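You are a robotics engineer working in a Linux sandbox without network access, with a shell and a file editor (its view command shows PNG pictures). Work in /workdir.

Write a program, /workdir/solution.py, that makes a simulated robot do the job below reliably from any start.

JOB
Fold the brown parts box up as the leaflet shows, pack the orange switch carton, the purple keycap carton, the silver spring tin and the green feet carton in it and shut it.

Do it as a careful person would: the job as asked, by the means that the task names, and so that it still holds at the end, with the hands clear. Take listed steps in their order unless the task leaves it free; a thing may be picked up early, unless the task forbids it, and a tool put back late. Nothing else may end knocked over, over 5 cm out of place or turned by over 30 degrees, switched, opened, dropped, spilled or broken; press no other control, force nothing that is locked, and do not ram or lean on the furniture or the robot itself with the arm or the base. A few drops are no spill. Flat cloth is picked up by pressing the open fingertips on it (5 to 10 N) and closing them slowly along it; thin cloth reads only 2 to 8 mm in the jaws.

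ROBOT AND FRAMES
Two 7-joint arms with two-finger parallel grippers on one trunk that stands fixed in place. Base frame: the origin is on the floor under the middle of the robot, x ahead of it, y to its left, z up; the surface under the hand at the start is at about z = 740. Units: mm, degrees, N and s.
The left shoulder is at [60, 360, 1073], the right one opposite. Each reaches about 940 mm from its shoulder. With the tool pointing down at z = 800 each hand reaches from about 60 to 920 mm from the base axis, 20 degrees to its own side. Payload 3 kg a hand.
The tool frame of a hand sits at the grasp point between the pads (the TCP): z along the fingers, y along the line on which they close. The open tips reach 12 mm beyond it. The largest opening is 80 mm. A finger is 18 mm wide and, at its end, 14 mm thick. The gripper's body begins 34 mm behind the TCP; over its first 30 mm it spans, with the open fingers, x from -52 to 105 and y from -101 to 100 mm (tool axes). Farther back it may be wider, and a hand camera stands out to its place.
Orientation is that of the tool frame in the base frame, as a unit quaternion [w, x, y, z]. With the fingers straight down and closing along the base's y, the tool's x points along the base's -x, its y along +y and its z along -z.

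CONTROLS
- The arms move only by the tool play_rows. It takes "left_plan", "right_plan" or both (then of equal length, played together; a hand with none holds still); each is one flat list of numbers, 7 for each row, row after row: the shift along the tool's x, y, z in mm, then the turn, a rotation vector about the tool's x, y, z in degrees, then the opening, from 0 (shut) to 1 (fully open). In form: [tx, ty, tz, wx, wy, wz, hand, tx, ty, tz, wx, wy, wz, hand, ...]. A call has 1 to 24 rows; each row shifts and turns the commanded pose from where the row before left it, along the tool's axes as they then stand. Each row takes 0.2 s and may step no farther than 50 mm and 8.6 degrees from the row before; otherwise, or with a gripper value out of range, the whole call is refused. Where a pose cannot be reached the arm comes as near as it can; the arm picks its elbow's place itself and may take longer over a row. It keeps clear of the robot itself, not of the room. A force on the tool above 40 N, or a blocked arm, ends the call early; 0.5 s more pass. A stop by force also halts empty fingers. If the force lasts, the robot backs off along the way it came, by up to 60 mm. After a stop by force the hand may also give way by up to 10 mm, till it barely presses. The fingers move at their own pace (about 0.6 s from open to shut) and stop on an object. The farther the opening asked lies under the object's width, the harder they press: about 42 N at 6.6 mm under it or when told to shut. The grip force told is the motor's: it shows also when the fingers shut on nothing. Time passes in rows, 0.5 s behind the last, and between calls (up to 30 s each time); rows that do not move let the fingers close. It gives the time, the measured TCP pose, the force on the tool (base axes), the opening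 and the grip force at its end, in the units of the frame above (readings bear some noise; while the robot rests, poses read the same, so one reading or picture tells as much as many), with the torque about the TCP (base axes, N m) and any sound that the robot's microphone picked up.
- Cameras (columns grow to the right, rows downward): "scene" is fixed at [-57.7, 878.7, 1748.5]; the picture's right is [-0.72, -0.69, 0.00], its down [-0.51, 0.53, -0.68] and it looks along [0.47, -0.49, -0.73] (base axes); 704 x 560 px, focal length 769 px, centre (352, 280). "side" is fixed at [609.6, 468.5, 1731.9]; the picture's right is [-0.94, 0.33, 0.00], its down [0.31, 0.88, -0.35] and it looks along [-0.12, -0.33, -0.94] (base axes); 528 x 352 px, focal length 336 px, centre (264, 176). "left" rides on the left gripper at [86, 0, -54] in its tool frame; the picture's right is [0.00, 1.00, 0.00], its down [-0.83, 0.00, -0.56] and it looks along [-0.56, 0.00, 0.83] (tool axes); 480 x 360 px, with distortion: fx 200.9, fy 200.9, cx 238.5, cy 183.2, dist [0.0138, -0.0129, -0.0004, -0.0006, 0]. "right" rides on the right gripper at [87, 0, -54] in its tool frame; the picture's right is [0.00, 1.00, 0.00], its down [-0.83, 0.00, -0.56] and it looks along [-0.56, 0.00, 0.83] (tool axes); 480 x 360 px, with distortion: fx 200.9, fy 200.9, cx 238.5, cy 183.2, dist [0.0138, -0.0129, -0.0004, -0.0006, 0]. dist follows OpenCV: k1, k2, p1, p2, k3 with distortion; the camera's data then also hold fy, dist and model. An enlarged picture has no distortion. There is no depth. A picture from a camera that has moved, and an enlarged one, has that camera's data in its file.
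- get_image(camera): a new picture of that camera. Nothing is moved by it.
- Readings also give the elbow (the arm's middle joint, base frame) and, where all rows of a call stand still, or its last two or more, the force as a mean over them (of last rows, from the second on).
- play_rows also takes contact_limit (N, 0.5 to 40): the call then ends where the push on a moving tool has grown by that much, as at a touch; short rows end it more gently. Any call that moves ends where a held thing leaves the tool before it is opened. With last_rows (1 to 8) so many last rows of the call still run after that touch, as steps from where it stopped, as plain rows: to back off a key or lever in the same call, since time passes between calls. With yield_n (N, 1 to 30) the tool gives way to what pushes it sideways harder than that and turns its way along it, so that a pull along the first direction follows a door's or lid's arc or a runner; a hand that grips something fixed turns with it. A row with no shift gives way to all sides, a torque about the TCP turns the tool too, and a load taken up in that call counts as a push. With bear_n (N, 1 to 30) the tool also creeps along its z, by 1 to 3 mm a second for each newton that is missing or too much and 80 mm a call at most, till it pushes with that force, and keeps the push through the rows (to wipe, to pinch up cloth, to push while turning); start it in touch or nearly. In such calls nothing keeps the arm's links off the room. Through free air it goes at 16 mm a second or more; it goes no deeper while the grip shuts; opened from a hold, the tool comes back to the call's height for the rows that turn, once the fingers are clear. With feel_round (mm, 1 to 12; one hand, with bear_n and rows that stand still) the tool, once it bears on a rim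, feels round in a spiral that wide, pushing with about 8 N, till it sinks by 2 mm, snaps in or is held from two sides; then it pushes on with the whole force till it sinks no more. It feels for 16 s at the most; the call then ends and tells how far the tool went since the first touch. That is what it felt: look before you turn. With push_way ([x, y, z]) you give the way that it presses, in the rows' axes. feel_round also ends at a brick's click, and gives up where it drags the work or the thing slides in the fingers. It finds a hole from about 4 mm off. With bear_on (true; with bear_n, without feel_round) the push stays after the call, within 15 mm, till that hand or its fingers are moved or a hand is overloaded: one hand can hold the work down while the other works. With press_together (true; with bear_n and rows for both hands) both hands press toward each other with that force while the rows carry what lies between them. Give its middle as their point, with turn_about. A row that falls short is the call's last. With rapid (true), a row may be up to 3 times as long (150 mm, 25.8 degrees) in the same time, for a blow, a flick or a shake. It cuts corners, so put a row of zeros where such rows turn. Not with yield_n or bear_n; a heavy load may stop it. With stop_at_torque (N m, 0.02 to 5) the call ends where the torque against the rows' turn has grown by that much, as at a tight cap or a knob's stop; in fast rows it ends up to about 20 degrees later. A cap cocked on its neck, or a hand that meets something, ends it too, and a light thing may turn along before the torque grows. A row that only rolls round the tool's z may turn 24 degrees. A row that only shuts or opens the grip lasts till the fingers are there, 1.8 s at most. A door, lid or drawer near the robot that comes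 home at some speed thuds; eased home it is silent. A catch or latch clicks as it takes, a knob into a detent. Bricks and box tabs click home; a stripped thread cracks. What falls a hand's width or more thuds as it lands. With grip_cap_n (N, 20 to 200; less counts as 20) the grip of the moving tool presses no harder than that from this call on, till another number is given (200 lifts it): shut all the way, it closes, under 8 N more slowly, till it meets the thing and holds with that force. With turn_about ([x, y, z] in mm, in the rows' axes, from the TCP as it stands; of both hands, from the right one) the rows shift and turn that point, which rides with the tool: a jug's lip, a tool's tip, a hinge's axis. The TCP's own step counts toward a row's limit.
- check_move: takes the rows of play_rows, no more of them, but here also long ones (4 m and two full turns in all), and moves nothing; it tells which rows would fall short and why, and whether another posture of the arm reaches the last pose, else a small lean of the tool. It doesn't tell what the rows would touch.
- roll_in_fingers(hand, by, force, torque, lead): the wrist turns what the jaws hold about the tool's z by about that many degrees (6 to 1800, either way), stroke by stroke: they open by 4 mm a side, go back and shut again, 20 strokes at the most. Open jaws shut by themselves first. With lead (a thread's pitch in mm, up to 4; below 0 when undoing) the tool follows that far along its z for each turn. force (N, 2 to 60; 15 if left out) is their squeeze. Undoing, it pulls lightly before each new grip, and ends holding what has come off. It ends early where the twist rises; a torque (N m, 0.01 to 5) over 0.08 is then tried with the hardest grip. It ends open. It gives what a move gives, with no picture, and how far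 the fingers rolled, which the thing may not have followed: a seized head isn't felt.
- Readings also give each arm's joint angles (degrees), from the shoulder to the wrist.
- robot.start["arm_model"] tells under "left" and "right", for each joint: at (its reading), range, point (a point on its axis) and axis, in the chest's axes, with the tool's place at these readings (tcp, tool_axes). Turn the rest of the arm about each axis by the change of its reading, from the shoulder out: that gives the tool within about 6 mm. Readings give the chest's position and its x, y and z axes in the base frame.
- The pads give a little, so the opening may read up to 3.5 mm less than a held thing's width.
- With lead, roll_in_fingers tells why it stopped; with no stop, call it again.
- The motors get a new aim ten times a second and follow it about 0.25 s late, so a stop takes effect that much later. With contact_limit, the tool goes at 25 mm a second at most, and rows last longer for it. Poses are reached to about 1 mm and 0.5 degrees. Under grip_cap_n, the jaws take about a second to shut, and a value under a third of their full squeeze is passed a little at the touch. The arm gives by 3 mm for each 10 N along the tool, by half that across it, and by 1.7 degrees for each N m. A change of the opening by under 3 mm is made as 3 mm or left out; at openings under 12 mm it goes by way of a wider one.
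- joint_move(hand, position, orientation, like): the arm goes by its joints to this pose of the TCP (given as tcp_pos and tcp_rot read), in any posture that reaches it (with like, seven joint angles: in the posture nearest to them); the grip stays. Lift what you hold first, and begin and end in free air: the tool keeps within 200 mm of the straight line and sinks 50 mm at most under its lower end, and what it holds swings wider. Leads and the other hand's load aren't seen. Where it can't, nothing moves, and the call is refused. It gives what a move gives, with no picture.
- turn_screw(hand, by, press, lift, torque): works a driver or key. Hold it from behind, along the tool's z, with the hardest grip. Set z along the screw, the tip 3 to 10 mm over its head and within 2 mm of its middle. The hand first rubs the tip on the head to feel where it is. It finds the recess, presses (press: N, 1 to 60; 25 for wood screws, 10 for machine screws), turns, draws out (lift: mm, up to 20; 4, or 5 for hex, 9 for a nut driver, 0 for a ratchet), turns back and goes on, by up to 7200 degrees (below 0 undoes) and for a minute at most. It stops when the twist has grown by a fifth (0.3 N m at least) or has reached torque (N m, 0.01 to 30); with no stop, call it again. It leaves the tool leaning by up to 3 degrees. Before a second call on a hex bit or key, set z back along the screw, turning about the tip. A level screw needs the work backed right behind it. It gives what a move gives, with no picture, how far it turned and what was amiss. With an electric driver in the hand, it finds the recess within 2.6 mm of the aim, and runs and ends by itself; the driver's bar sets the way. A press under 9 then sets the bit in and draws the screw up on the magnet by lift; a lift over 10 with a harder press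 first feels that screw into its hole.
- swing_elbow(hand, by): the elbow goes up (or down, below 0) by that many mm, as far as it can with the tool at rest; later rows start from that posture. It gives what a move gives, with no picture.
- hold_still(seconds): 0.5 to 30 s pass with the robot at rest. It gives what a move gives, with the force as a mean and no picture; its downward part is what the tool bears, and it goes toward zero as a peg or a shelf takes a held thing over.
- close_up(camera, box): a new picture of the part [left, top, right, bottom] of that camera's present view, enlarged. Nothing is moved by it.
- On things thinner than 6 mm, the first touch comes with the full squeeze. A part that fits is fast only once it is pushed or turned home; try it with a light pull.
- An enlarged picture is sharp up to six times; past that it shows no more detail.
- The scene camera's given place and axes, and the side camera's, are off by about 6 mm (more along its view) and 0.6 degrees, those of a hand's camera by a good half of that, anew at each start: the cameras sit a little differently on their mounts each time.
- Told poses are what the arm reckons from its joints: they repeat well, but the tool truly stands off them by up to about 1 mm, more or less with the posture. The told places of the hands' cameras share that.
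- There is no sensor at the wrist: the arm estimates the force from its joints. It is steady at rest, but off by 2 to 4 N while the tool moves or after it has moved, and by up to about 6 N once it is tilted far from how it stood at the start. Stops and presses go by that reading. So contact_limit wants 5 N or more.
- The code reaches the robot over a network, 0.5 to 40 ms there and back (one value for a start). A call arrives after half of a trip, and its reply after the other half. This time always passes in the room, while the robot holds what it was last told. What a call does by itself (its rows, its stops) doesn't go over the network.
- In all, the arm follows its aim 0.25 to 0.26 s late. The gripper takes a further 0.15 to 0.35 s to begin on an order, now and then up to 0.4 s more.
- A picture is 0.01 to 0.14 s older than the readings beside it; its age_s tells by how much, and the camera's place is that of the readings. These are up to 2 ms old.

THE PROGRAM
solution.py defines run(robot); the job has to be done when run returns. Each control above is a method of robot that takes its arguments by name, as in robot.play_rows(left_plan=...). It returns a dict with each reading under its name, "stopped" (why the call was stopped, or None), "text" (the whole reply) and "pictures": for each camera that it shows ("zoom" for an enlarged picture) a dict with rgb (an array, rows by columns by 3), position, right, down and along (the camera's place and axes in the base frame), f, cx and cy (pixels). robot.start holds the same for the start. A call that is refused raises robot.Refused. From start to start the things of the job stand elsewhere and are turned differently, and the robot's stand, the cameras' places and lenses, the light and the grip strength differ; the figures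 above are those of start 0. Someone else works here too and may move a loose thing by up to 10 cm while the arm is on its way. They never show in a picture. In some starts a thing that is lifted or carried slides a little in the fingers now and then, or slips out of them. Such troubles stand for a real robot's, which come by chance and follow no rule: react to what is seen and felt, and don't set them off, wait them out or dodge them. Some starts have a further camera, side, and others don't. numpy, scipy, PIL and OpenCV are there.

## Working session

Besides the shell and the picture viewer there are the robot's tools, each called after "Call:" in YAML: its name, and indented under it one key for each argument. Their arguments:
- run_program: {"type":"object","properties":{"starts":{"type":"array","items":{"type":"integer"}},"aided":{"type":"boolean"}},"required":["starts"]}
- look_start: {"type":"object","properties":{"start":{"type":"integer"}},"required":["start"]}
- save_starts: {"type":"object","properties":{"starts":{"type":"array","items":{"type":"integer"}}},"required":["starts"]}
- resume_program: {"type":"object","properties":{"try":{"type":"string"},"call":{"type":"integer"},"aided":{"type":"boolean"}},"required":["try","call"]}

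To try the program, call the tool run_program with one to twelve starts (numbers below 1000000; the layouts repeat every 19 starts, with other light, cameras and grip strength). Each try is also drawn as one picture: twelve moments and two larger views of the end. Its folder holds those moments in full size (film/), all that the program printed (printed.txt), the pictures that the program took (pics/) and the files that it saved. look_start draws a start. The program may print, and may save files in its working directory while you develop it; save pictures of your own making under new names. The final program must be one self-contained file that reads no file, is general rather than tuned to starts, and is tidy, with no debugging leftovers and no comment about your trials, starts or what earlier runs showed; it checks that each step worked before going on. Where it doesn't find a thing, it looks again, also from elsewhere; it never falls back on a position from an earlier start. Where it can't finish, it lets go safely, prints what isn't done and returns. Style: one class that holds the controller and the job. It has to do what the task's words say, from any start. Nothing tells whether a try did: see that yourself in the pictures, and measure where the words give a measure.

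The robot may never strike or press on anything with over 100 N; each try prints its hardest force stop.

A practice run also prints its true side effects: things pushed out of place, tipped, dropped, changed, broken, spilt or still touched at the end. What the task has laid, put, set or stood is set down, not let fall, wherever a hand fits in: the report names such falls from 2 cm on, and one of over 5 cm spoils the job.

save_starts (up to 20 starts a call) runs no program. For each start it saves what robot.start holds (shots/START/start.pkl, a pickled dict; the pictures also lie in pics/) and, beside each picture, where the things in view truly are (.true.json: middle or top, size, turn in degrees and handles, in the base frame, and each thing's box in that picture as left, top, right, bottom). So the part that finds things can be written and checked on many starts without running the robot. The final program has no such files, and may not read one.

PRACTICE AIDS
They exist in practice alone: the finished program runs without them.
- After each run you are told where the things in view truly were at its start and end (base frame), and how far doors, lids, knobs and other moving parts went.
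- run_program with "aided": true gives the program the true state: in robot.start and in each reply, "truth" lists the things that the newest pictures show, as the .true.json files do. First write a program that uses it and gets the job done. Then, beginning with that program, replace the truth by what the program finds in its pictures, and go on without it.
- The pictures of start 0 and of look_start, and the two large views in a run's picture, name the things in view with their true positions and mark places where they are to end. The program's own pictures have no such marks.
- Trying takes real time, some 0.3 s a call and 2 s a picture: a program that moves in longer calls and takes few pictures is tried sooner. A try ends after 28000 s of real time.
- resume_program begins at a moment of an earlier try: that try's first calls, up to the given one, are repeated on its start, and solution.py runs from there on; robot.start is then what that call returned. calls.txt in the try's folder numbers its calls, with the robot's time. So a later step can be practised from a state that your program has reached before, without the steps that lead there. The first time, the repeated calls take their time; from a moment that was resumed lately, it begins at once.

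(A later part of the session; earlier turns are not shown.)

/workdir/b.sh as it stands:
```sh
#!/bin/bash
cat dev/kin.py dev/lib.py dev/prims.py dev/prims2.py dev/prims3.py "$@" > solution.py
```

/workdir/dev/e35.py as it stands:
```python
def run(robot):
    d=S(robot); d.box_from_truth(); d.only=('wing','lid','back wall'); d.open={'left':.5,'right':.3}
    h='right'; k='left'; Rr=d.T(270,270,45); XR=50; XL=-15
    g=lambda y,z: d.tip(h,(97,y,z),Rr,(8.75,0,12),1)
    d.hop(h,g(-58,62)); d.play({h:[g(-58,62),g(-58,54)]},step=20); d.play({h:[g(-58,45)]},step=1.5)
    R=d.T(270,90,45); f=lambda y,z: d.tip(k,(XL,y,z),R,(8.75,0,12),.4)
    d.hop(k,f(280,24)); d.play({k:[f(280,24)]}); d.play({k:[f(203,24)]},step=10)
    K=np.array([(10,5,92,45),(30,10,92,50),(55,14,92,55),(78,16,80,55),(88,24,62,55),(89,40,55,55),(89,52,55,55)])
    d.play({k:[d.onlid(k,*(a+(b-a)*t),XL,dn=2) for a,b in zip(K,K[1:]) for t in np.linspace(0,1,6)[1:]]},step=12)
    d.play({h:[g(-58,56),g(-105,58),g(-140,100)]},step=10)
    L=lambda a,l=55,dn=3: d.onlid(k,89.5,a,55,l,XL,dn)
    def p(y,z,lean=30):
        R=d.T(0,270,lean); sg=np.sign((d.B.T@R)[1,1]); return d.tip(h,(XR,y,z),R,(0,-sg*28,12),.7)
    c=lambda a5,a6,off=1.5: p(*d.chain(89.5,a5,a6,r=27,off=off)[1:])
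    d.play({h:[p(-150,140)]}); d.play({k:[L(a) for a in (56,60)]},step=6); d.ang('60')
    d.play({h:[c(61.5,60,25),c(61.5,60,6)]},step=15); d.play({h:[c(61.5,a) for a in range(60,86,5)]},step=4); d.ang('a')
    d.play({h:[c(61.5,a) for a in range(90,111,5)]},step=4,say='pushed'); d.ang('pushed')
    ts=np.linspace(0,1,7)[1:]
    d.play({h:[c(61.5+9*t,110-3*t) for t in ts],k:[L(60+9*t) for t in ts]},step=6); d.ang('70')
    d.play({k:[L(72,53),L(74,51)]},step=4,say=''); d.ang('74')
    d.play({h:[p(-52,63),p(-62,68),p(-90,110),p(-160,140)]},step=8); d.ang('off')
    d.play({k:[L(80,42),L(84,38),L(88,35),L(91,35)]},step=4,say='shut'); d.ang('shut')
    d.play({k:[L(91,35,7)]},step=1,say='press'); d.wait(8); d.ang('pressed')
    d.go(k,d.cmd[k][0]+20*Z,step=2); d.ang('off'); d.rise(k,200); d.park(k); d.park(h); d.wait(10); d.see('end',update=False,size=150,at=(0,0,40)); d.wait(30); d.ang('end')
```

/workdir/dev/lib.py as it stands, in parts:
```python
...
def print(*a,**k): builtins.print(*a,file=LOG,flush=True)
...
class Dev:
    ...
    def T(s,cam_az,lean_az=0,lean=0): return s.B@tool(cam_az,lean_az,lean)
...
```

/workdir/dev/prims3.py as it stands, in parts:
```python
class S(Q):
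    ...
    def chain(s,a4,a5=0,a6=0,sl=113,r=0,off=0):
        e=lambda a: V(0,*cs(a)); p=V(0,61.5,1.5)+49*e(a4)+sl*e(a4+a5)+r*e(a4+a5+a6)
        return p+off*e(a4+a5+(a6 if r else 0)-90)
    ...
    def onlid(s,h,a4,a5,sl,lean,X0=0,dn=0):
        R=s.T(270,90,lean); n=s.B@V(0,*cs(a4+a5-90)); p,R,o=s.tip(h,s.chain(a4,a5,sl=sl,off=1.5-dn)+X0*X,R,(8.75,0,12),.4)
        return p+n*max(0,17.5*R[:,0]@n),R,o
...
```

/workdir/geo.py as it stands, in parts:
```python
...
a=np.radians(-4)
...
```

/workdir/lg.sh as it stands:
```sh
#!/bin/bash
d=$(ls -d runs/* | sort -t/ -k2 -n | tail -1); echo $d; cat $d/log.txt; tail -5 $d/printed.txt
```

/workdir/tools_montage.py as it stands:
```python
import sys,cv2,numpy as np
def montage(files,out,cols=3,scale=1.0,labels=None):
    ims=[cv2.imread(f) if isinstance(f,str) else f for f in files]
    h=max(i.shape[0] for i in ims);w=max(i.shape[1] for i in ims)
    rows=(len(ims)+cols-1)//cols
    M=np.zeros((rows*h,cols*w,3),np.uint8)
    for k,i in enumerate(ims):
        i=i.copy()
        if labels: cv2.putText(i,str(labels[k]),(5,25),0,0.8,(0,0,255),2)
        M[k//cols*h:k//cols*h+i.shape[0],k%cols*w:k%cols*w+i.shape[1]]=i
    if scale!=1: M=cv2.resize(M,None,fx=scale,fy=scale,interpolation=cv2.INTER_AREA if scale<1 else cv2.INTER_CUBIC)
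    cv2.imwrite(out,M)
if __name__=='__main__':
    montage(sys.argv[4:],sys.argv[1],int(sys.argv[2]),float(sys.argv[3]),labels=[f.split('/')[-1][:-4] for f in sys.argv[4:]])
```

```bash
cd /workdir && ./lg.sh | cut -c1-130
```

```text
runs/061_start4
#16 60 ANG [499.0, 150.0, 741.0] -25.0 0 bw=90 llw=90 lid=61 lf=60
#19 a ANG [498.0, 150.0, 741.0] -25.0 0 bw=89 llw=90 lid=64 lf=82 rlw=90
#20 pushed r p [533.5 105.7 842.7] err [-0.5 -1.1 -0.5] 0.2 loc [ 50.  -25.6 102.7] Fl [-3.2 -0.5 -0.9] w 56.6 q [  48   34    0  
#21 pushed ANG [500.0, 152.0, 741.0] -23.0 0 bw=88 llw=90 lid=67 lf=95 rlw=90
#23 70 ANG [500.0, 152.0, 741.0] -23.0 0 bw=90 llw=90 lid=69 lf=96 rlw=90
#24  l p [498.7 181.5 821.6] err [2.1 1.2 6.7] 0.6 loc [-13.6  28.4  81.6] Fl [-10.3   3.7  16.1] w 31.2 q [  7  26   1 129  57  6
#25 74 ANG [500.0, 152.0, 741.0] -23.0 0 bw=90 llw=90 lid=68 lf=97 rlw=90
#27 off ANG [501.0, 152.0, 741.0] -23.0 0 bw=90 llw=90 lid=68 lf=97
   STOP stopped in row 5 (left hand): the force on the tool passed its limit at 47 N (the readings are from after the 
    r=super().play(ways,**k)
  File "solution.py", line 110, in play
    if r['stopped']: raise RuntimeError('stopped')
                     ^^^^^^^^^^^^^^^^^^^^^^^^^^^^^
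RuntimeError: stopped
```

```bash
cd /workdir && python3 - <<'EOF'
s=open('dev/e35.py').read()
s=s.replace("XR=50; XL=-15","XR=52; XL=-22")
s=s.replace("L=lambda a,l=55,dn=3: d.onlid(k,89.5,a,55,l,XL,dn)","L=lambda a,l=55,dn=3: (*d.onlid(k,89.5,a,55,l,XL,dn)[:2],1)")
s=s.replace("r=27","r=33").replace("range(90,111,5)","range(90,121,5)").replace("c(61.5+9*t,110-3*t)","c(61.5+9*t,120-3*t)")
s=s.replace("p(-52,63),p(-62,68)","p(-48,62),p(-62,68)")
s=s.replace("d.chain(89.5,a5,a6,r=33,off=off)[1:])","np.maximum(d.chain(89.5,a5,a6,r=33,off=off)[1:],(-999,62)))")
open('dev/e36.py','w').write(s)
EOF
./b.sh dev/e36.py
```

```text
(no output)
```

Call:
resume_program:
  try: "057_start4"
  call: 356
  aided: true

```text
start 4: the program ran to its end; ended at 814 s after 42 calls; force stops 0; side effects: none; picture: runs/062_start4/film.png
truly, at the start (base frame, mm): brown parts box middle [554.0, 134.0, 741.0], turned -78.0 degrees; orange switch carton middle [437.0, -211.0, 754.0], turned 50.0 degrees; brown parts box inside top [556.0, 134.0, 743.0], turned -78.0 degrees; purple keycap carton middle [558.0, -193.0, 753.0], turned 43.0 degrees; silver spring tin middle [490.0, -266.0, 753.0], turned 47.0 degrees; green feet carton middle [505.0, -137.0, 753.0], turned 53.0 degrees; teal t-shirt middle [529.0, -536.0, 786.0], its own corners (two of the hem, then the upper outer ends) [[627.0, -579.0, 742.0], [595.0, -560.0, 741.0], [626.0, -496.0, 770.0], [625.0, -510.0, 744.0]], the middle of its top edge [470.0, -515.0, 819.0], 12% lying open; brown parts box left back ear middle [614.0, 270.0, 741.0], turned to 0.0 degrees (shut 90.0, open 0.0); brown parts box left lid wing middle [699.0, 276.0, 741.0], turned to 0.0 degrees (shut 90.0, open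 0.0); brown parts box back wall middle [639.0, 151.0, 741.0], turned to -0.0 degrees (shut 90.0, open 0.0); brown parts box lid middle [718.0, 167.0, 741.0], turned to -0.0 degrees (shut 90.0, open 0.0); blue order tray middle [496.0, -204.0, 746.0], turned 47.0 degrees; brown parts box left side middle [530.0, 253.0, 741.0], turned to 0.0 degrees (shut 90.0, open 0.0); brown parts box lid flap middle [793.0, 183.0, 741.0], turned to 0.0 degrees (shut 90.0, open 0.0); brown parts box right lid wing middle [743.0, 60.0, 741.0], turned to 0.0 degrees (shut 90.0, open 0.0); brown parts box right back ear middle [663.0, 33.0, 741.0], turned to 0.0 degrees (shut 90.0, open 0.0)
truly, at the end (base frame, mm): brown parts box middle [498.0, 146.0, 741.0], turned -24.0 degrees; orange switch carton middle [509.0, 168.0, 753.0], turned -24.0 degrees; brown parts box inside top [499.0, 147.0, 743.0], turned -24.0 degrees; blue order tray middle [496.0, -204.0, 746.0], turned 47.0 degrees; yellow duster middle [643.0, 707.0, 767.0], its own corners [[660.0, 665.0, 745.0], [758.0, 703.0, 745.0], [683.0, 642.0, 745.0], [529.0, 713.0, 741.0]], 25% lying open; brown parts box wall top middle [475.0, 92.0, 791.0], turned to 75.5 degrees (shut 90.0, open 0.0); brown parts box front wall middle [473.0, 89.0, 766.0], turned to 89.6 degrees (shut 90.0, open 0.0); blue cloth basket middle [680.0, 710.0, 757.0], turned -90.0 degrees; brown parts box inner wall middle [476.0, 96.0, 768.0], turned to 103.4 degrees (shut 90.0, open 0.0); brown parts box lid flap middle [478.0, 100.0, 764.0], turned to 84.0 degrees (shut 90.0, open 0.0); brown parts box left front ear middle [413.0, 120.0, 766.0], turned to 89.6 degrees (shut 90.0, open 0.0); teal t-shirt middle [529.0, -536.0, 786.0], its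 own corners (two of the hem, then the upper outer ends) [[627.0, -579.0, 742.0], [595.0, -560.0, 741.0], [626.0, -496.0, 770.0], [625.0, -510.0, 744.0]], the middle of its top edge [470.0, -515.0, 819.0], 12% lying open; brown parts box right side middle [587.0, 106.0, 766.0], turned to 89.9 degrees (shut 90.0, open 0.0); brown parts box lid middle [501.0, 152.0, 787.0], turned to 95.7 degrees (shut 90.0, open 0.0); brown parts box right lid wing middle [585.0, 113.0, 769.0], turned to 89.3 degrees (shut 90.0, open 0.0); brown parts box left back ear middle [460.0, 227.0, 766.0], turned to 89.4 degrees (shut 90.0, open 0.0)
truly, parts that move: brown parts box left back ear turns from 90 (shut) to 0 (open) degrees: 0 at the start, 0 to 90.1 on the way, 89.4 at the end; brown parts box left lid wing turns from 90 (shut) to 0 (open) degrees: 0 at the start, 0 to 89.7 on the way, 89 at the end; brown parts box back wall turns from 90 (shut) to 0 (open) degrees: -0 at the start, -0 to 90.5 on the way, 87.6 at the end; brown parts box lid turns from 90 (shut) to 0 (open) degrees: -0 at the start, -0 to 95.7 on the way, 95.7 at the end; brown parts box left side turns from 90 (shut) to 0 (open) degrees: 0 at the start, 0 to 89.9 on the way, 89.9 at the end; brown parts box lid flap turns from 90 (shut) to 0 (open) degrees: 0 at the start, 0 to 118.7 on the way, 84 at the end; brown parts box right lid wing turns from 90 (shut) to 0 (open) degrees: 0 at the start, 0 to 90.3 on the way, 89.3 at the end; brown parts box right back ear turns from 90 (shut) to 0 (open) degrees: 0 at the start, 0 to 90 on the way, 89.4 at the end
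```

```bash
cd /workdir && ./lg.sh | cut -c1-130
```

```text
runs/062_start4
#16 60 ANG [499.0, 147.0, 741.0] -25.0 0 bw=90 llw=90 lid=60 lf=59
#19 a ANG [499.0, 147.0, 741.0] -24.0 0 bw=90 llw=90 lid=62 lf=86 rlw=90
#20 pushed r p [537.  108.9 835.5] err [-0.9 -1.4 -1.2] 0.5 loc [ 51.8 -21.2  95.5] Fl [-1.6 -0.3 -1.3] w 56.6 q [  49   35    0  
#21 pushed ANG [499.0, 148.0, 741.0] -24.0 0 bw=88 llw=90 lid=65 lf=116 rlw=90
   #22 GAP 12
#23 70 ANG [499.0, 148.0, 741.0] -24.0 0 bw=90 llw=90 lid=69 lf=116 rlw=90
   #24 GAP 10
#24  l p [492.  183.3 818.6] err [1.8 0.1 3.7] 0.5 loc [-20.4  27.2  78.6] Fl [-3.7  1.1  9. ] w 79.6 q [  6  25   1 130  57  61  
#25 74 ANG [500.0, 148.0, 741.0] -24.0 0 bw=90 llw=90 lid=72 lf=119 rlw=90
#27 off ANG [498.0, 145.0, 741.0] -24.0 0 bw=86 llw=90 lid=79 lf=94
#28 shut l p [488.9 177.1 805.5] err [ 1.  -1.1  2. ] 0.6 loc [-20.6  20.3  65.5] Fl [-1.4 -1.9  7.1] w 80.0 q [ 14  22   1 135  5
#29 shut ANG [498.0, 146.0, 741.0] -24.0 0 bw=88 llw=89 lid=95 lf=85
#30 press l p [489.  177.1 804.6] err [ 1.1 -1.2  5.1] 0.4 loc [-20.5  20.3  64.6] Fl [-3.5 -2.5 14.1] w 80.0 q [ 14  22   1 135  
#32 pressed ANG [499.0, 146.0, 741.0] -24.0 0 bw=88 llw=89 lid=96 lf=84
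#34 off ANG [498.0, 146.0, 741.0] -24.0 0 bw=88 llw=89 lid=96 lf=84
#40 end ANG [498.0, 146.0, 741.0] -24.0 0 lid=96 lf=84 rlw=89
#42 end ANG [498.0, 146.0, 741.0] -24.0 0 lid=96 lf=84 rlw=89
```

```bash
cd /workdir
ls runs/062_start4/pics | grep zoom | tail -1; f=$(ls runs/062_start4/pics/*zoom.png | tail -1); cp $f tmp/a.png
```

```text
460_zoom.png
```

View /workdir/tmp/a.png

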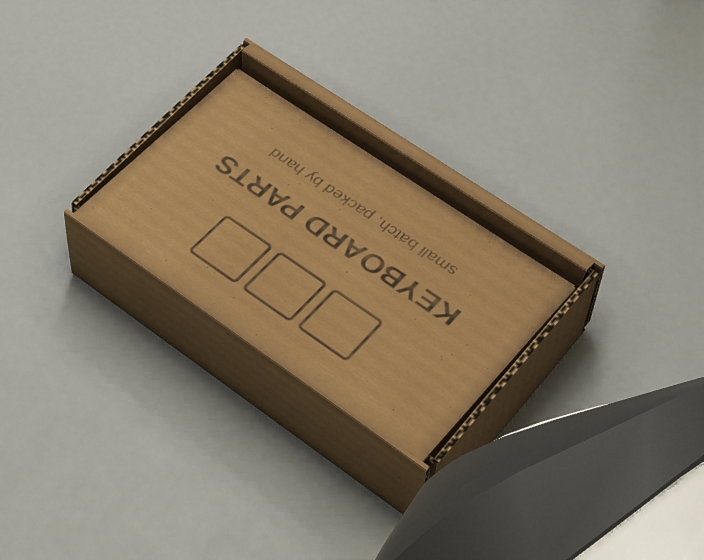

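```bash
cd /workdir && for i in 15 16 17 19 21 22 23 24; do echo "## e$i"; cat dev/e$i.py; done
```

```text
## e15
def run(robot):
    d=S(robot); d.box_from_truth(); L=49.5
    d.park('left'); d.hold_floor('right',1,75,17)
    h='left'; d.raise_edge(h,d.padpose(h,(-96.5,0),180,270),L); d.ang('lifted'); d.expect('left side',15,100)
    d.crease2(h,(-96.5,0),180,L,37,140); d.see('left side'); d.park('right'); d.pinch2(h,-1,tilt=82,press=0)
    d.carry(h,(490,200),-90,765,35); d.release(h); d.see('carried')
    d.hold_floor('left',-1,72,15)
    h='right'; d.raise_edge(h,d.padpose(h,(96.5,0),0,270),L); d.crease2(h,(96.5,0),0,L,37,140); d.see('right side'); d.expect('right side',70,100)
    d.park('left'); d.pinch2('right',1)
    d.ear2('left',-1,1,145); d.see('lbe'); d.expect('left back ear',40,120); d.ear2('left',-1,-1,145); d.see('lfe')
    d.release('right'); d.park('right'); d.pinch2('left',-1)
    d.ear2('right',1,1,145); d.see('rbe'); d.ear2('right',1,-1,145); d.see('rfe')
    d.release('left'); d.park('left'); d.see('end')
## e16
def run(robot):
    d=S(robot); d.box_from_truth(); L=49.5
    d.resync('left'); d.resync('right'); d.park('left'); d.pinch2('right',1,tilt=80,press=3)
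    d.ear3('left',-1,-1); d.see('lfe'); d.ear3('left',-1,1); d.see('lbe')
    d.release('right'); d.park('right'); d.pinch2('left',-1,tilt=80,press=3)
    d.ear3('right',1,1); d.see('rbe'); d.ear3('right',1,-1); d.see('rfe')
    d.release('left'); d.park('left'); d.park('right'); d.see('end')
## e17
def run(robot):
    d=S(robot); d.box_from_truth(); L=49.5
    d.resync('left'); d.resync('right')
    for h,o,p in(('left','right',(-96,80,43)),('right','left',(96,80,43))):
        d.park(o); d.over(h,(d.W(p)+60*Z,tool(225 if h=='left' else 255),0)); d.say(h)
        for sg in(1,-1):
            r=robot.check_move(**{h+'_plan':[0,0,0,0,0,sg*10,0]*24}); print(h,'az',-sg*10,'per row:',r['text'][:420].replace('\n',' '))
## e19
def run(robot):
    d=S(robot); d.box_from_truth()
    for k in range(3):
        try: d.grip_side('left',-1,10,30,cam=270); d.say('left','grip'); d.pitch('left',-61.5,56); d.see('back'); break
        except RuntimeError: d.say('left','lost'); d.go('left',o=.6); d.resync('left'); d.see('lost')
    h='right'; f=lambda *a: d.strad(h,50,0,*a); w=44
    d.over(h,f(-178,34,w,20)); d.play({h:[f(-178,34,w,20)]})
    for pts in ([(-157,34,w,20),(-134,57,w,20)],[(-113,66,w,20),(-95,71,w,20)],[(-75,73,w,20),(-58,72,w,20)],[(-42,68,w,20),(-31,61,w,20)],[(-24,52,w,20)],[(-24,44,42,16),(-27,36,38,10)],[(-32,29,33,5),(-38,24,27,0)],[(-45,21,20,0),(-50,19,15,0)]):
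        d.play({h:[f(*p) for p in pts]},step=5); d.see(str(pts[-1]),update=False,at=(0,-70,30),size=130,cam='side'); print('    ',d.B.T@d.force(h),d.last[h+'_gripper_width'])
    r=d.play({h:[f(-57.5,19,0,0)]*4},say='shut'); d.wait(3); d.see('shut',update=False,at=(0,-70,30),size=130,cam='side')
    p,R=d.cmd[h]; d.play({h:[(p,R,.5)]}); d.rise(h); d.park(h); d.release('left'); d.park('left'); d.see('end',update=False,size=130)
## e21
def run(robot):
    d=S(robot); d.box_from_truth(); d.open['left']=0; print(d.c,d.yaw)
    d.go('left',d.cmd['left'][0]-3*Z,step=1.5,say='press')
    h='right'
    def f(t):
        p,w,lean=d.rollpose(h,50,0,t); return d.strad(h,50,0,*p,w,lean)
    e0=d.strad(h,50,0,-180,32,48,25)
    d.over(h,e0); d.play({h:[e0,d.strad(h,50,0,-160,32,48,25)]})
    t0=35; d.loose=True
    for t in (150,185,230,245):
        d.play({h:[f(a) for a in np.arange(t0+5,t+1,5)]},step=5); t0=t
        d.ang(str(t),'right'); print('    ',d.B.T@d.force(h),d.last[h+'_gripper_width'],d.B.T@(d.meas(h)[0]-d.cmd[h][0]))
    r=d.play({h:[d.strad(h,50,0,-59,10,0,0)]*4},say='shut'); d.wait(1); d.ang('shut','right')
    d.release('left'); d.park('left')
    p,R=d.cmd[h]; d.play({h:[(p,R,.5)]}); d.ang('open','right'); d.rise(h); d.park(h); d.see('end',update=False,size=130)
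## e22
def run(robot):
    d=S(robot); d.c=V(493,195,740); d.yaw=-90; d.B=rot(Z,-90); d.loose=True; h='right'; d.open['left']=0; d.only=('wall',)
    p,w,lean=d.rollpose(h,50,0,245); d.cmd[h]=d.strad(h,50,0,*p,w,lean)[:2]; d.open[h]=w/80
    def st(t,*ps):
        r=d.play({h:[d.strad(h,50,0,*p) for p in ps]+[d.strad(h,50,0,*ps[-1])]*3},step=3,turn=3); d.ang(t,'right')
        print('    ',d.B.T@d.force(h),d.last[h+'_gripper_width'],d.last[h+'_grip_force'],d.B.T@(d.meas(h)[0]-d.cmd[h][0]))
    st('down',(-40,9,26,0)); st('down2',(-43,6,22,0)); st('shut',(-58,4,0,0)); st('w10',(-53,2,10,0)); st('w14',(-51,2,14,0)); st('w20',(-48,2,20,0))
## e23
def run(robot):
    d=S(robot); d.box_from_truth(); d.only=('wing','lid','back wall'); d.open={'left':.6,'right':0}
    def wing(h,sx,peak,dwell):
        o='left' if h=='right' else 'right'; az=90-90*sx
        d.hold(o,(-sx*68,182),d.T(180-az,180-az,15),.6,depth=10)
        at=d.padpose(h,(sx*92,182),az,270)
        d.raise_edge(h,at,40.5); d.ang('raised')
        for t in dwell: d.crease2(h,(sx*92,182),az,40.5,30,peak,dwell=t); d.ang(f'rest {t}')
        d.park(h); d.go(o,d.cmd[o][0]+14*Z,step=3); d.rise(o); d.see('done')
    h='right'; R=d.T(0); f=lambda z,o: d.tip(h,(0,-58.2,z),R,(0,0,12),o)
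    d.over(h,f(25,.5)); d.play({h:[f(25,.5)]}); d.play({h:[f(25,0)]},say='grip'); d.carry(h,(470,200),-90,9999,-999); d.release(h); d.see('moved')
    wing('left',-1,150,(.5,8,30,30)); wing('right',1,155,(20,))
    d.park('left'); d.see('end')
## e24
def run(robot):
    d=S(robot); d.box_from_truth(); d.only=('wing','lid','back wall'); d.open={'left':.6,'right':1}
    h='right'; d.raise2(h,d.padpose(h,(92,182),0,270),40.5); d.ang('raised'); d.over(h,(d.W(190,182,88),d.cmd[h][1],0))
    d.free('left'); d.hold('left',(-30,170),d.T(180,180,15),.6,depth=10)
    d.crease3(h,(92,186),0,40.5,31,156); d.park(h); d.free('left'); d.rise('left'); d.see('wings')
    d.grip_front('right',65,15)
    h='left'; f=lambda *a: d.wingpose(h,-1,*a)
    d.over(h,f(0,.5,40)); d.play({h:[f(0,.5,40),f(0,.5)]},step=20); d.play({h:[f(0,0)]},say='wing')
    d.play({h:[f(a,0) for a in range(4,66,4)]},say='up'); d.ang('peak',h); d.wait(6); d.play({h:[f(a,0) for a in range(60,38,-4)]}); d.play({h:[f(40,.5)]}); d.play({h:[f(40,.5,50)]}); d.ang('rest',h)
    d.over(h,(d.W(-40,200,230),d.T(180),.6)); d.see('lid up',update=False,size=220)
    f=lambda *a: d.flappose(h,*a,X0=-45)
    d.play({h:[f(40,0,20,.6,50),f(40,0,20,.6)]},step=20); d.play({h:[f(40,0,20,0)]},say='flap'); d.ang('bite',h)
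    d.play({h:[f(a,0,20,0) for a in range(40,90,5)]+[f(89,a,20-a/2,0) for a in range(0,31,5)]},say='fwd'); d.see('fwd',update=False,size=220); d.wait(6)
    d.play({h:[f(89,30-a,5+a/2,0) for a in range(0,13,4)]+[f(a,15,20,0) for a in range(85,39,-5)]}); d.ang('back',h)
    d.play({h:[f(40,10,a,0) for a in range(20,101,5)]},say='turned'); d.see('turned',update=False,size=220); d.wait(6)
    d.play({h:[f(40+k,10+k/2,100-3*k,0) for k in range(0,14,2)]}); d.play({h:[f(52,16,62,.5)]}); d.play({h:[f(52,16,62,.5,50)]}); d.ang('rest',h); d.see('rest',update=False,size=220)
```

```bash
cd /workdir && python3 - <<'EOF'
import json,glob,pickle,numpy as np
for s in range(19):
    T={}
    for f in glob.glob(f'shots/{s}/pics/*.true.json'):
        j=json.load(open(f))
        j=j if isinstance(j,list) else j.get('things',j)
        for t in j: T[t['name']]=t
    st=pickle.load(open(f'shots/{s}/start.pkl','rb'))
    b=T.get('brown parts box'); tr=T.get('blue order tray')
    print(s,b and (b['centre'][:2],b['yaw']),tr and (tr['centre'][:2],tr['yaw']),list(st['pictures']),[n for n in T if not n.startswith('brown') and 'carton' not in n and 'tin' not in n and 'tray' not in n][:4])
print(st.keys())
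EOF
```

```text
0 ([546.0, 277.0], -4.0) None ['scene', 'right', 'left', 'side'] []
1 ([487.0, 188.0], 44.0) ([471.0, -143.0], -10.0) ['scene', 'right', 'left', 'side'] []
2 ([544.0, 262.0], -35.0) ([574.0, -153.0], 140.0) ['scene', 'right', 'left', 'side'] []
3 ([557.0, 257.0], -7.0) None ['scene', 'right', 'left', 'side'] []
4 ([554.0, 134.0], -78.0) ([496.0, -204.0], 47.0) ['scene', 'right', 'left', 'side'] ['teal t-shirt']
5 ([642.0, 201.0], -47.0) ([639.0, -205.0], -18.0) ['scene', 'right', 'left', 'side'] []
6 ([581.0, 241.0], 57.0) ([690.0, -181.0], -28.0) ['scene', 'right', 'left', 'side'] []
7 ([555.0, 113.0], -99.0) ([595.0, -184.0], -72.0) ['scene', 'right', 'left', 'side'] ['teal t-shirt']
8 ([525.0, 262.0], -41.0) ([493.0, -173.0], 100.0) ['scene', 'right', 'left', 'side'] []
9 ([470.0, 262.0], -133.0) ([458.0, -186.0], -48.0) ['scene', 'right', 'left', 'side'] ['parts box leaflet']
10 ([512.0, 193.0], 0.0) None ['scene', 'right', 'left', 'side'] []
11 ([491.0, 319.0], 23.0) ([514.0, -145.0], 12.0) ['scene', 'right', 'left', 'side'] []
12 ([597.0, 182.0], -14.0) ([533.0, -173.0], -158.0) ['scene', 'right', 'left', 'side'] []
13 ([464.0, 283.0], -43.0) ([436.0, -169.0], -65.0) ['scene', 'right', 'left', 'side'] ['teal t-shirt']
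14 ([526.0, 215.0], -62.0) ([483.0, -110.0], 110.0) ['scene', 'right', 'left', 'side'] []
15 ([456.0, 42.0], -15.0) ([504.0, -271.0], 76.0) ['scene', 'right', 'left', 'side'] ['teal t-shirt']
16 ([435.0, 203.0], -80.0) ([478.0, -109.0], 98.0) ['scene', 'right', 'left', 'side'] ['parts box leaflet']
17 ([484.0, 248.0], 44.0) ([441.0, -169.0], 104.0) ['scene', 'right', 'left', 'side'] []
18 ([544.0, 266.0], 169.0) ([428.0, -192.0], -66.0) ['scene', 'right', 'left', 'side'] []
dict_keys(['stopped', 'text', 'time', 'left_tcp_pos', 'left_tcp_rot', 'left_wrist_force', 'left_ft_torque', 'left_gripper_width', 'left_grip_force', 'left_joint angles', 'left_elbow', 'right_tcp_pos', 'right_tcp_rot', 'right_wrist_force', 'right_ft_torque', 'right_gripper_width', 'right_grip_force', 'right_joint angles', 'right_elbow', 'chest position', 'chest axes', 'pictures', 'arm_model'])
```

```bash
cd /workdir && python3 tools_montage.py tmp/a.png 5 0.45 $(for s in $(seq 0 18); do ls shots/$s/pics/*scene.png; done) && python3 tools_montage.py tmp/b.png 5 0.62 $(for s in $(seq 0 18); do ls shots/$s/pics/*left.png; done); cat topview.py geo.py | head -60
```

```text
import pickle,cv2,numpy as np
from tools_montage import montage
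ims=[]
for i in range(19):
    s=pickle.load(open(f'shots/{i}/start.pkl','rb'));p=s['pictures']['side']
    Yg,Xg=np.meshgrid(np.arange(650,-450,-3.),np.arange(1100,150,-3.))
    P=np.stack([Xg,Yg,740+0*Xg],-1)-p['position']
    z=P@p['along'];u=P@p['right']/z*p['f']+p['cx'];v=P@p['down']/z*p['f']+p['cy']
    I=cv2.remap(p['rgb'][...,::-1].copy(),u.astype('f4'),v.astype('f4'),cv2.INTER_CUBIC)
    for x in(300,800): cv2.line(I,(0,(1100-x)//3),(400,(1100-x)//3),(0,255,0),1)
    cv2.line(I,(650//3,0),(650//3,400),(0,255,0),1)
    ims.append(I)
montage(ims,'tmp/m1.png',5,1,list(range(19)))
import json,pickle,numpy as np,collections
A=collections.defaultdict(list)
for i in range(19):
    T={}
    for c in ['scene','side','left','right']:
        for t in json.load(open(f'shots/{i}/pics/000_{c}.true.json'))['things']: T[t['name']]=t
    b=T['brown parts box'];c=np.array(b['centre'][:2]);a=np.radians(b['yaw'])
    R=np.array([[np.cos(a),-np.sin(a)],[np.sin(a),np.cos(a)]])
    for n,t in T.items():
        if 'pivot' in t:
            A[n].append(np.r_[(np.array(t['centre'][:2])-c)@R,(np.array(t['pivot'][:2])-c)@R,np.array(t['axis'][:2])@R,(np.array(t.get('handles',[t['centre']])[0][:2])-c)@R,t['shut_open']])
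np.set_printoptions(precision=1,suppress=True,linewidth=200)
for n,v in A.items(): print(n,len(v),np.mean(v,0),np.std(v,0)[:4])
import cv2
p=json.load(open('runs/002_start0/pics/015_zoom.json'))
im=cv2.imread('runs/002_start0/pics/015_zoom.png')
s=4
X,Y=np.meshgrid(np.arange(-170*s,170*s)/s,np.arange(290*s,-190*s,-1)/s)
a=np.radians(-4)
P=np.stack([546+X*np.cos(a)-Y*np.sin(a),277+X*np.sin(a)+Y*np.cos(a),743+0*X],-1)-p['position']
z=P@p['along'];u=P@p['right']/z*p['f']+p['cx'];v=P@p['down']/z*p['f']+p['cy']
cv2.imwrite('tmp/rect.png',cv2.remap(im,u.astype('f4'),v.astype('f4'),cv2.INTER_CUBIC))
```

View /workdir/tmp/a.png

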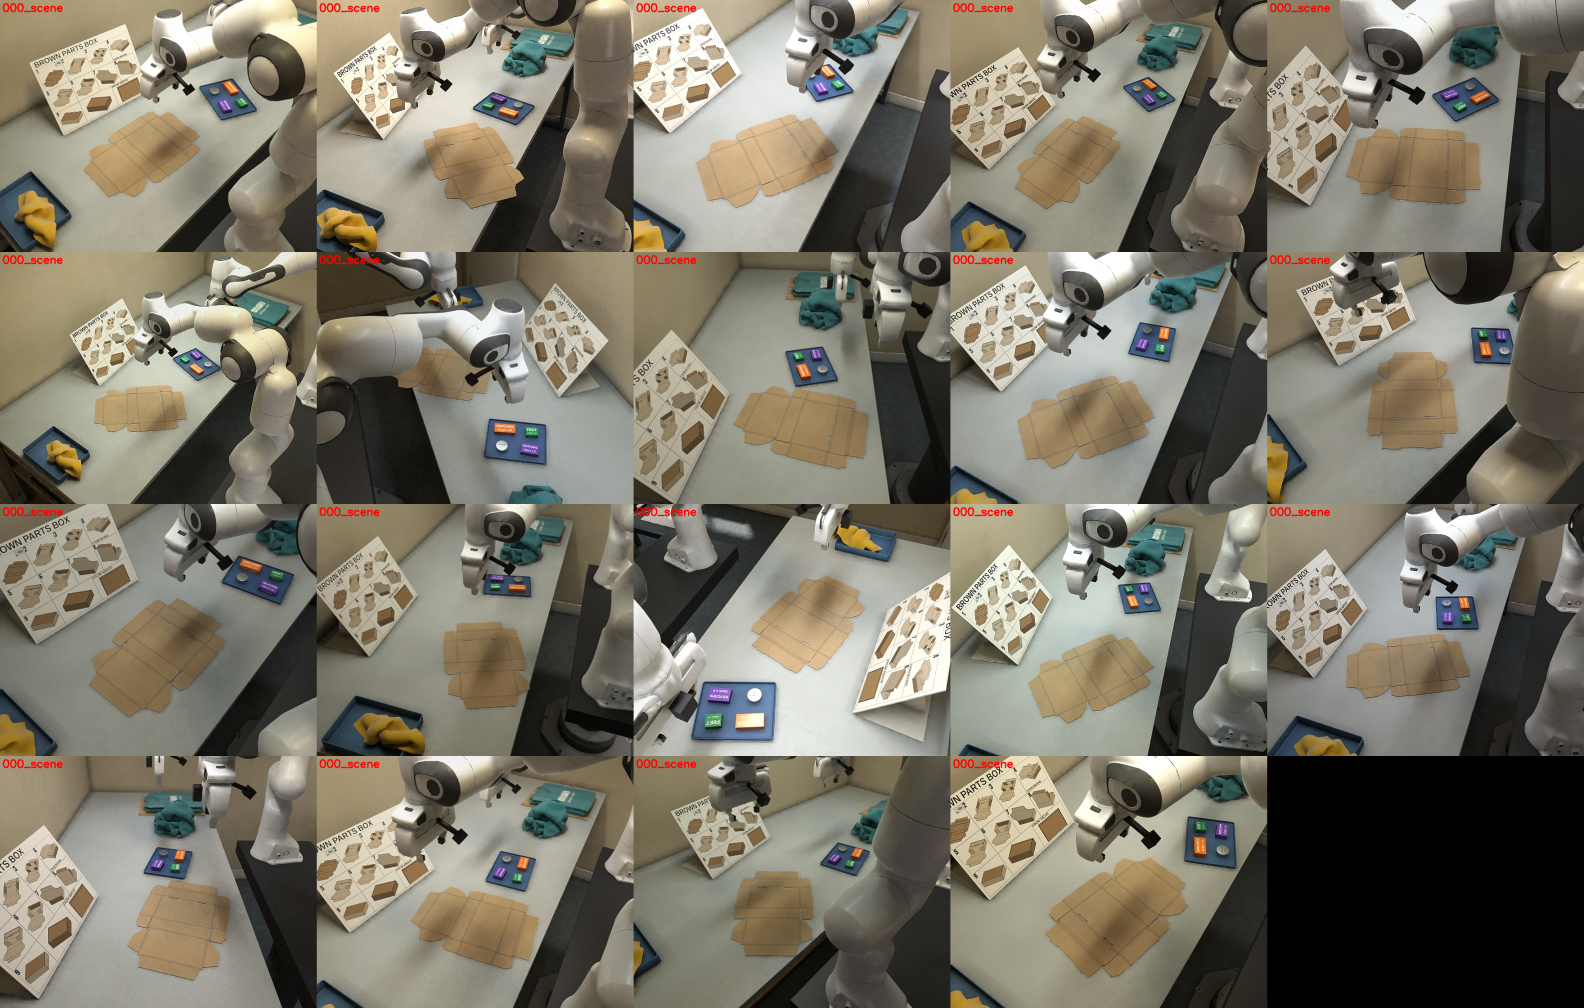

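View /workdir/tmp/b.png

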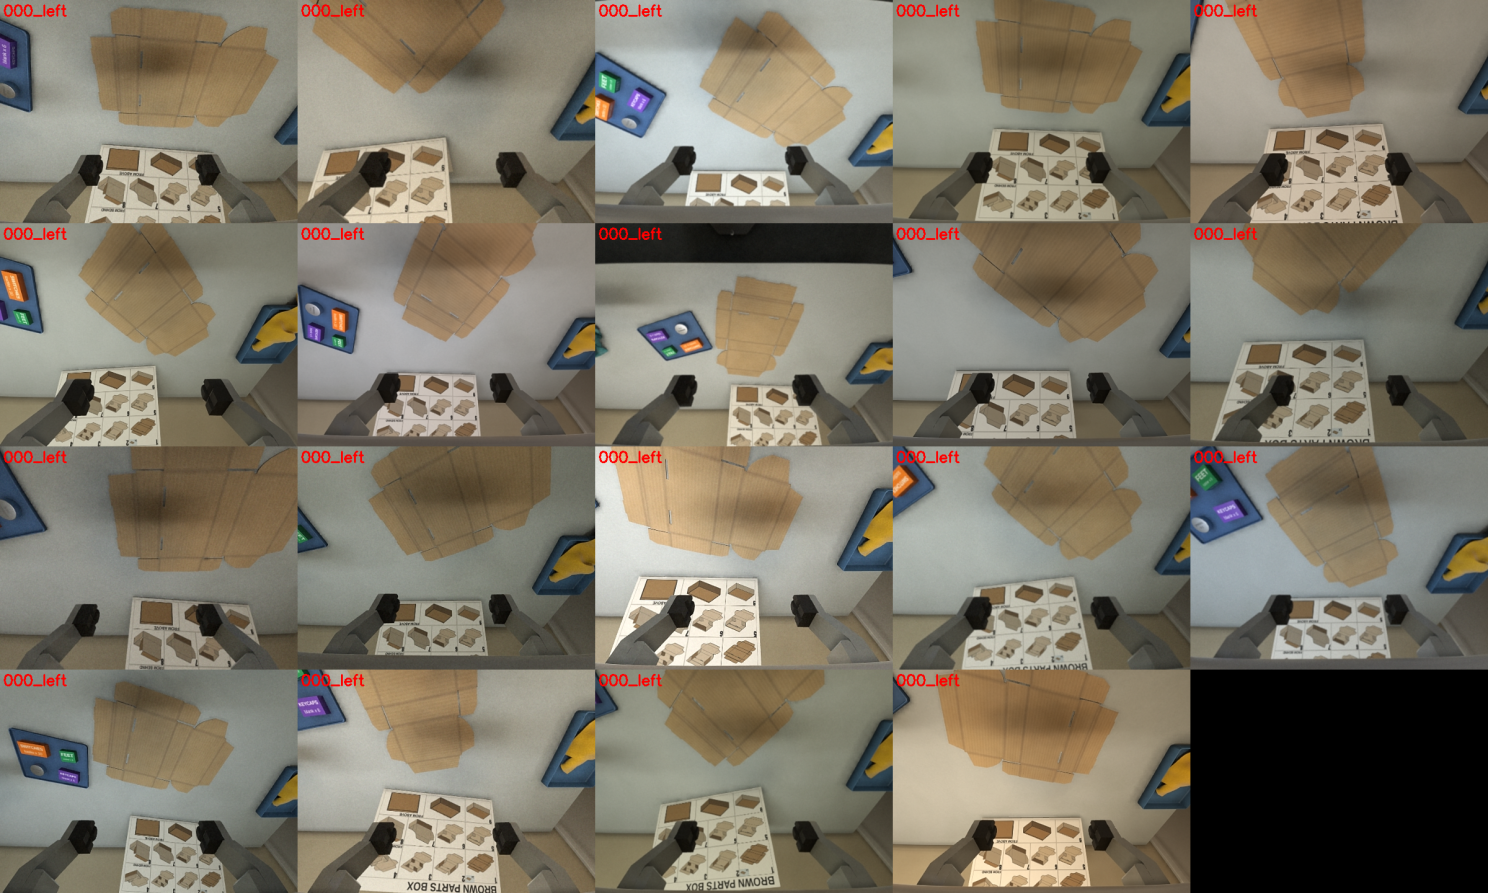

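```bash
cd /workdir
python3 geo.py | cut -c1-150; python3 -c "
import cv2
im=cv2.imread('tmp/rect.png'); print(im.shape)
im=im[:,680:]
for x in range(0,170,10): cv2.line(im,(x*4,0),(x*4,im.shape[0]),(0,0,255) if x%50==0 else (255,120,0),1)
for y in range(-190,290,10): cv2.line(im,(0,(290-y)*4),(680,(290-y)*4),(0,0,255) if y%50==0 else (255,120,0),1)
im=cv2.addWeighted(im,.35,cv2.imread('tmp/rect.png')[:,680:],.65,0)
cv2.imwrite('tmp/a.png',cv2.rotate(im,cv2.ROTATE_90_COUNTERCLOCKWISE))"; ls runs/062_start4/pics | head -4
```

```text
brown parts box front wall 15 [ -0.2 -86.3  -0.2 -61.7  -1.    0.   -0.2 -86.3  90.    0. ] [0.5 0.3 0.4 0.5]
brown parts box wall top 15 [  -0.  -114.1    0.  -110.8   -1.     0.    -0.  -114.1   90.     0. ] [0.5 0.4 0.5 0.4]
brown parts box left side 15 [-121.3    0.1  -96.5    0.2    0.     1.  -121.3    0.1   90.     0. ] [0.4 0.7 0.4 0.6]
brown parts box inner wall 15 [  -0.  -141.6   -0.2 -117.5   -1.     0.    -0.2 -157.9   90.     0. ] [0.6 0.5 0.6 0.4]
brown parts box left front ear 11 [-121.2  -87.4 -121.9  -58.    -1.     0.  -111.4 -109.9   90.     0. ] [0.5 0.6 0.4 0.5]
brown parts box back wall 19 [ 0.1 86.2  0.1 61.4  1.  -0.   0.1 86.2 90.   0. ] [0.6 0.4 0.6 0.4]
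brown parts box right side 16 [121.1  -0.1  96.4  -0.1  -0.   -1.  121.1  -0.1  90.    0. ] [0.4 0.7 0.6 0.6]
brown parts box right front ear 12 [ 121.   -87.4  121.6  -58.2   -1.    -0.   116.8 -110.2   90.     0. ] [0.4 0.5 0.4 0.6]
brown parts box left back ear 14 [-120.8   86.  -121.7   58.3    1.    -0.  -111.   106.9   90.     0. ] [0.6 0.6 0.7 0.6]
brown parts box right back ear 14 [121.2  85.5 121.8  57.9   1.   -0.  116.8 106.4  90.    0. ] [0.6 0.7 0.6 0.8]
brown parts box right lid wing 8 [110.1 169.9  92.3 167.3  -0.   -1.  125.3 181.5  90.    0. ] [1.1 0.4 1.2 0.6]
brown parts box lid 6 [  0.5 167.1   0.1 110.5   1.   -0.    0.5 167.1  90.    0. ] [1.1 0.2 0.8 0.3]
brown parts box left lid wing 4 [-109.2  170.5  -91.6  167.6    0.     1.  -124.3  182.2   90.     0. ] [0.6 0.7 0.8 0.8]
brown parts box lid flap 4 [  0.9 243.7   0.8 223.4   1.   -0.    1.2 256.5  90.    0. ] [1.1 0.3 1.2 0.1]
(1920, 1360, 3)
418_zoom.json
418_zoom.png
434_side.json
434_side.png
```

View /workdir/tmp/a.png

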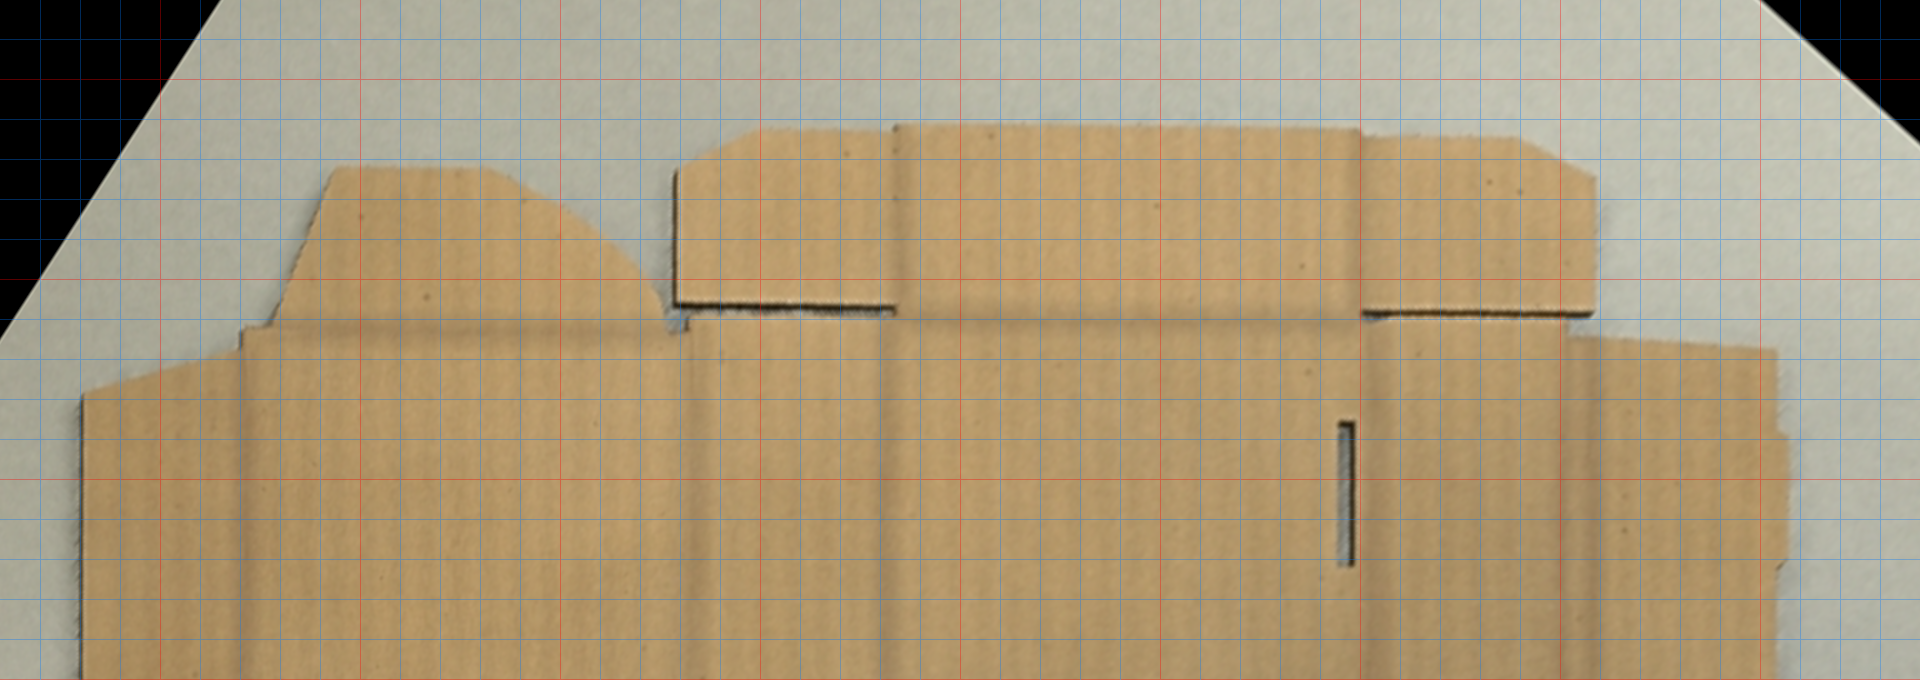

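```bash
cd /workdir && python3 - <<'EOF'
import json,glob,pickle,numpy as np,cv2
np.set_printoptions(precision=3,suppress=True,linewidth=200)
st=pickle.load(open('shots/0/start.pkl','rb')); print({k:v for k,v in st['pictures']['left'].items() if k not in('rgb','right','down','along')})
for s in range(0,19,1):
    T={}
    for f in glob.glob(f'shots/{s}/pics/*.true.json'):
        for t in json.load(open(f))['things']: T[t['name']]=t
    st=pickle.load(open(f'shots/{s}/start.pkl','rb')); b=T['brown parts box']; a=np.radians(b['yaw']); out=[]
    for c in('left','right'):
        p=st['pictures'][c]
        X,Y=np.meshgrid(np.arange(-220,220,5.),np.arange(-230,330,5.))
        P=np.stack([b['centre'][0]+X*np.cos(a)-Y*np.sin(a),b['centre'][1]+X*np.sin(a)+Y*np.cos(a),743+0*X],-1); Px=P[...,0].copy(); P=P-p['position']
        z=P@p['along'];u=P@p['right']/z*p['f']+p['cx'];v=P@p['down']/z*p['f']+p['cy']; ok=(z>0)&(u>0)&(u<479)&(v>0)&(v<230)
        I=p['rgb'][v.clip(0,359).astype(int),u.clip(0,479).astype(int)].astype(float)
        card=ok&(abs(X)<80)&(Y>-150)&(Y<250); tab=ok&((abs(X)>160)|(Y<-180)|(Y>280))&(Px>400)&(Px<760)
        if card.sum()<50: continue
        ch=(I[...,0]-I[...,2])/(I.sum(-1)+1)
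        out.append(f"{c[0]} {np.median(I[card],0).astype(int)} {np.percentile(ch[card],[3,50,97]).round(2)} {np.median(I[tab],0).astype(int)} {np.percentile(ch[tab],[25,50,90]).round(2)}")
    if s%2==0 or s==1: print(s,*out)
EOF
```

```text
{'position': array([ 432.6,  242.1, 1051.2]), 'f': 200.9, 'cx': 238.5, 'cy': 183.2, 'fy': 200.9, 'dist': array([ 0.014, -0.013, -0.   , -0.001,  0.   ]), 'model': 'radial', 'age_s': 0.032}
0 l [142 119  84] [0.14 0.17 0.21] [156 158 147] [0.02 0.02 0.03] r [137 116  83] [0.14 0.16 0.19] [163 164 153] [0.02 0.02 0.03]
1 l [141 113  78] [0.17 0.19 0.21] [156 155 142] [0.03 0.04 0.07] r [151 121  84] [0.18 0.18 0.19] [162 156 145] [0.03 0.03 0.04]
2 l [187 165 127] [0.1  0.13 0.14] [183 189 184] [-0.02 -0.01  0.  ] r [151 141 113] [0.08 0.1  0.12] [175 193 197] [-0.04 -0.04 -0.04]
4 l [142 112  78] [0.18 0.19 0.2 ] [150 144 129] [0.04 0.05 0.06]
6 l [148 123  96] [0.13 0.15 0.2 ] [164 161 158] [0.   0.01 0.03] r [144 129 101] [0.1  0.12 0.13] [161 171 171] [-0.02 -0.02 -0.01]
8 l [117  96  68] [0.15 0.17 0.2 ] [136 139 135] [-0.    0.01  0.03]
10 l [119  97  69] [0.14 0.18 0.2 ] [131 133 125] [0.01 0.01 0.03]
12 l [179 154 115] [0.13 0.15 0.19] [219 222 216] [0.   0.01 0.03] r [206 178 136] [0.12 0.13 0.14] [214 220 216] [-0. -0.  0.]
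14 l [136 122  96] [0.1  0.12 0.14] [137 144 143] [-0.03 -0.02  0.  ] r [131 112  84] [0.12 0.14 0.17] [151 156 153] [-0.08 -0.    0.01]
16 l [158 131  94] [0.15 0.17 0.19] [170 171 161] [0.01 0.02 0.04]
18 l [156 120  77] [0.2  0.22 0.25] [181 169 145] [0.07 0.07 0.09] r [162 136  94] [0.16 0.17 0.18] [187 190 174] [0.02 0.02 0.03]
```

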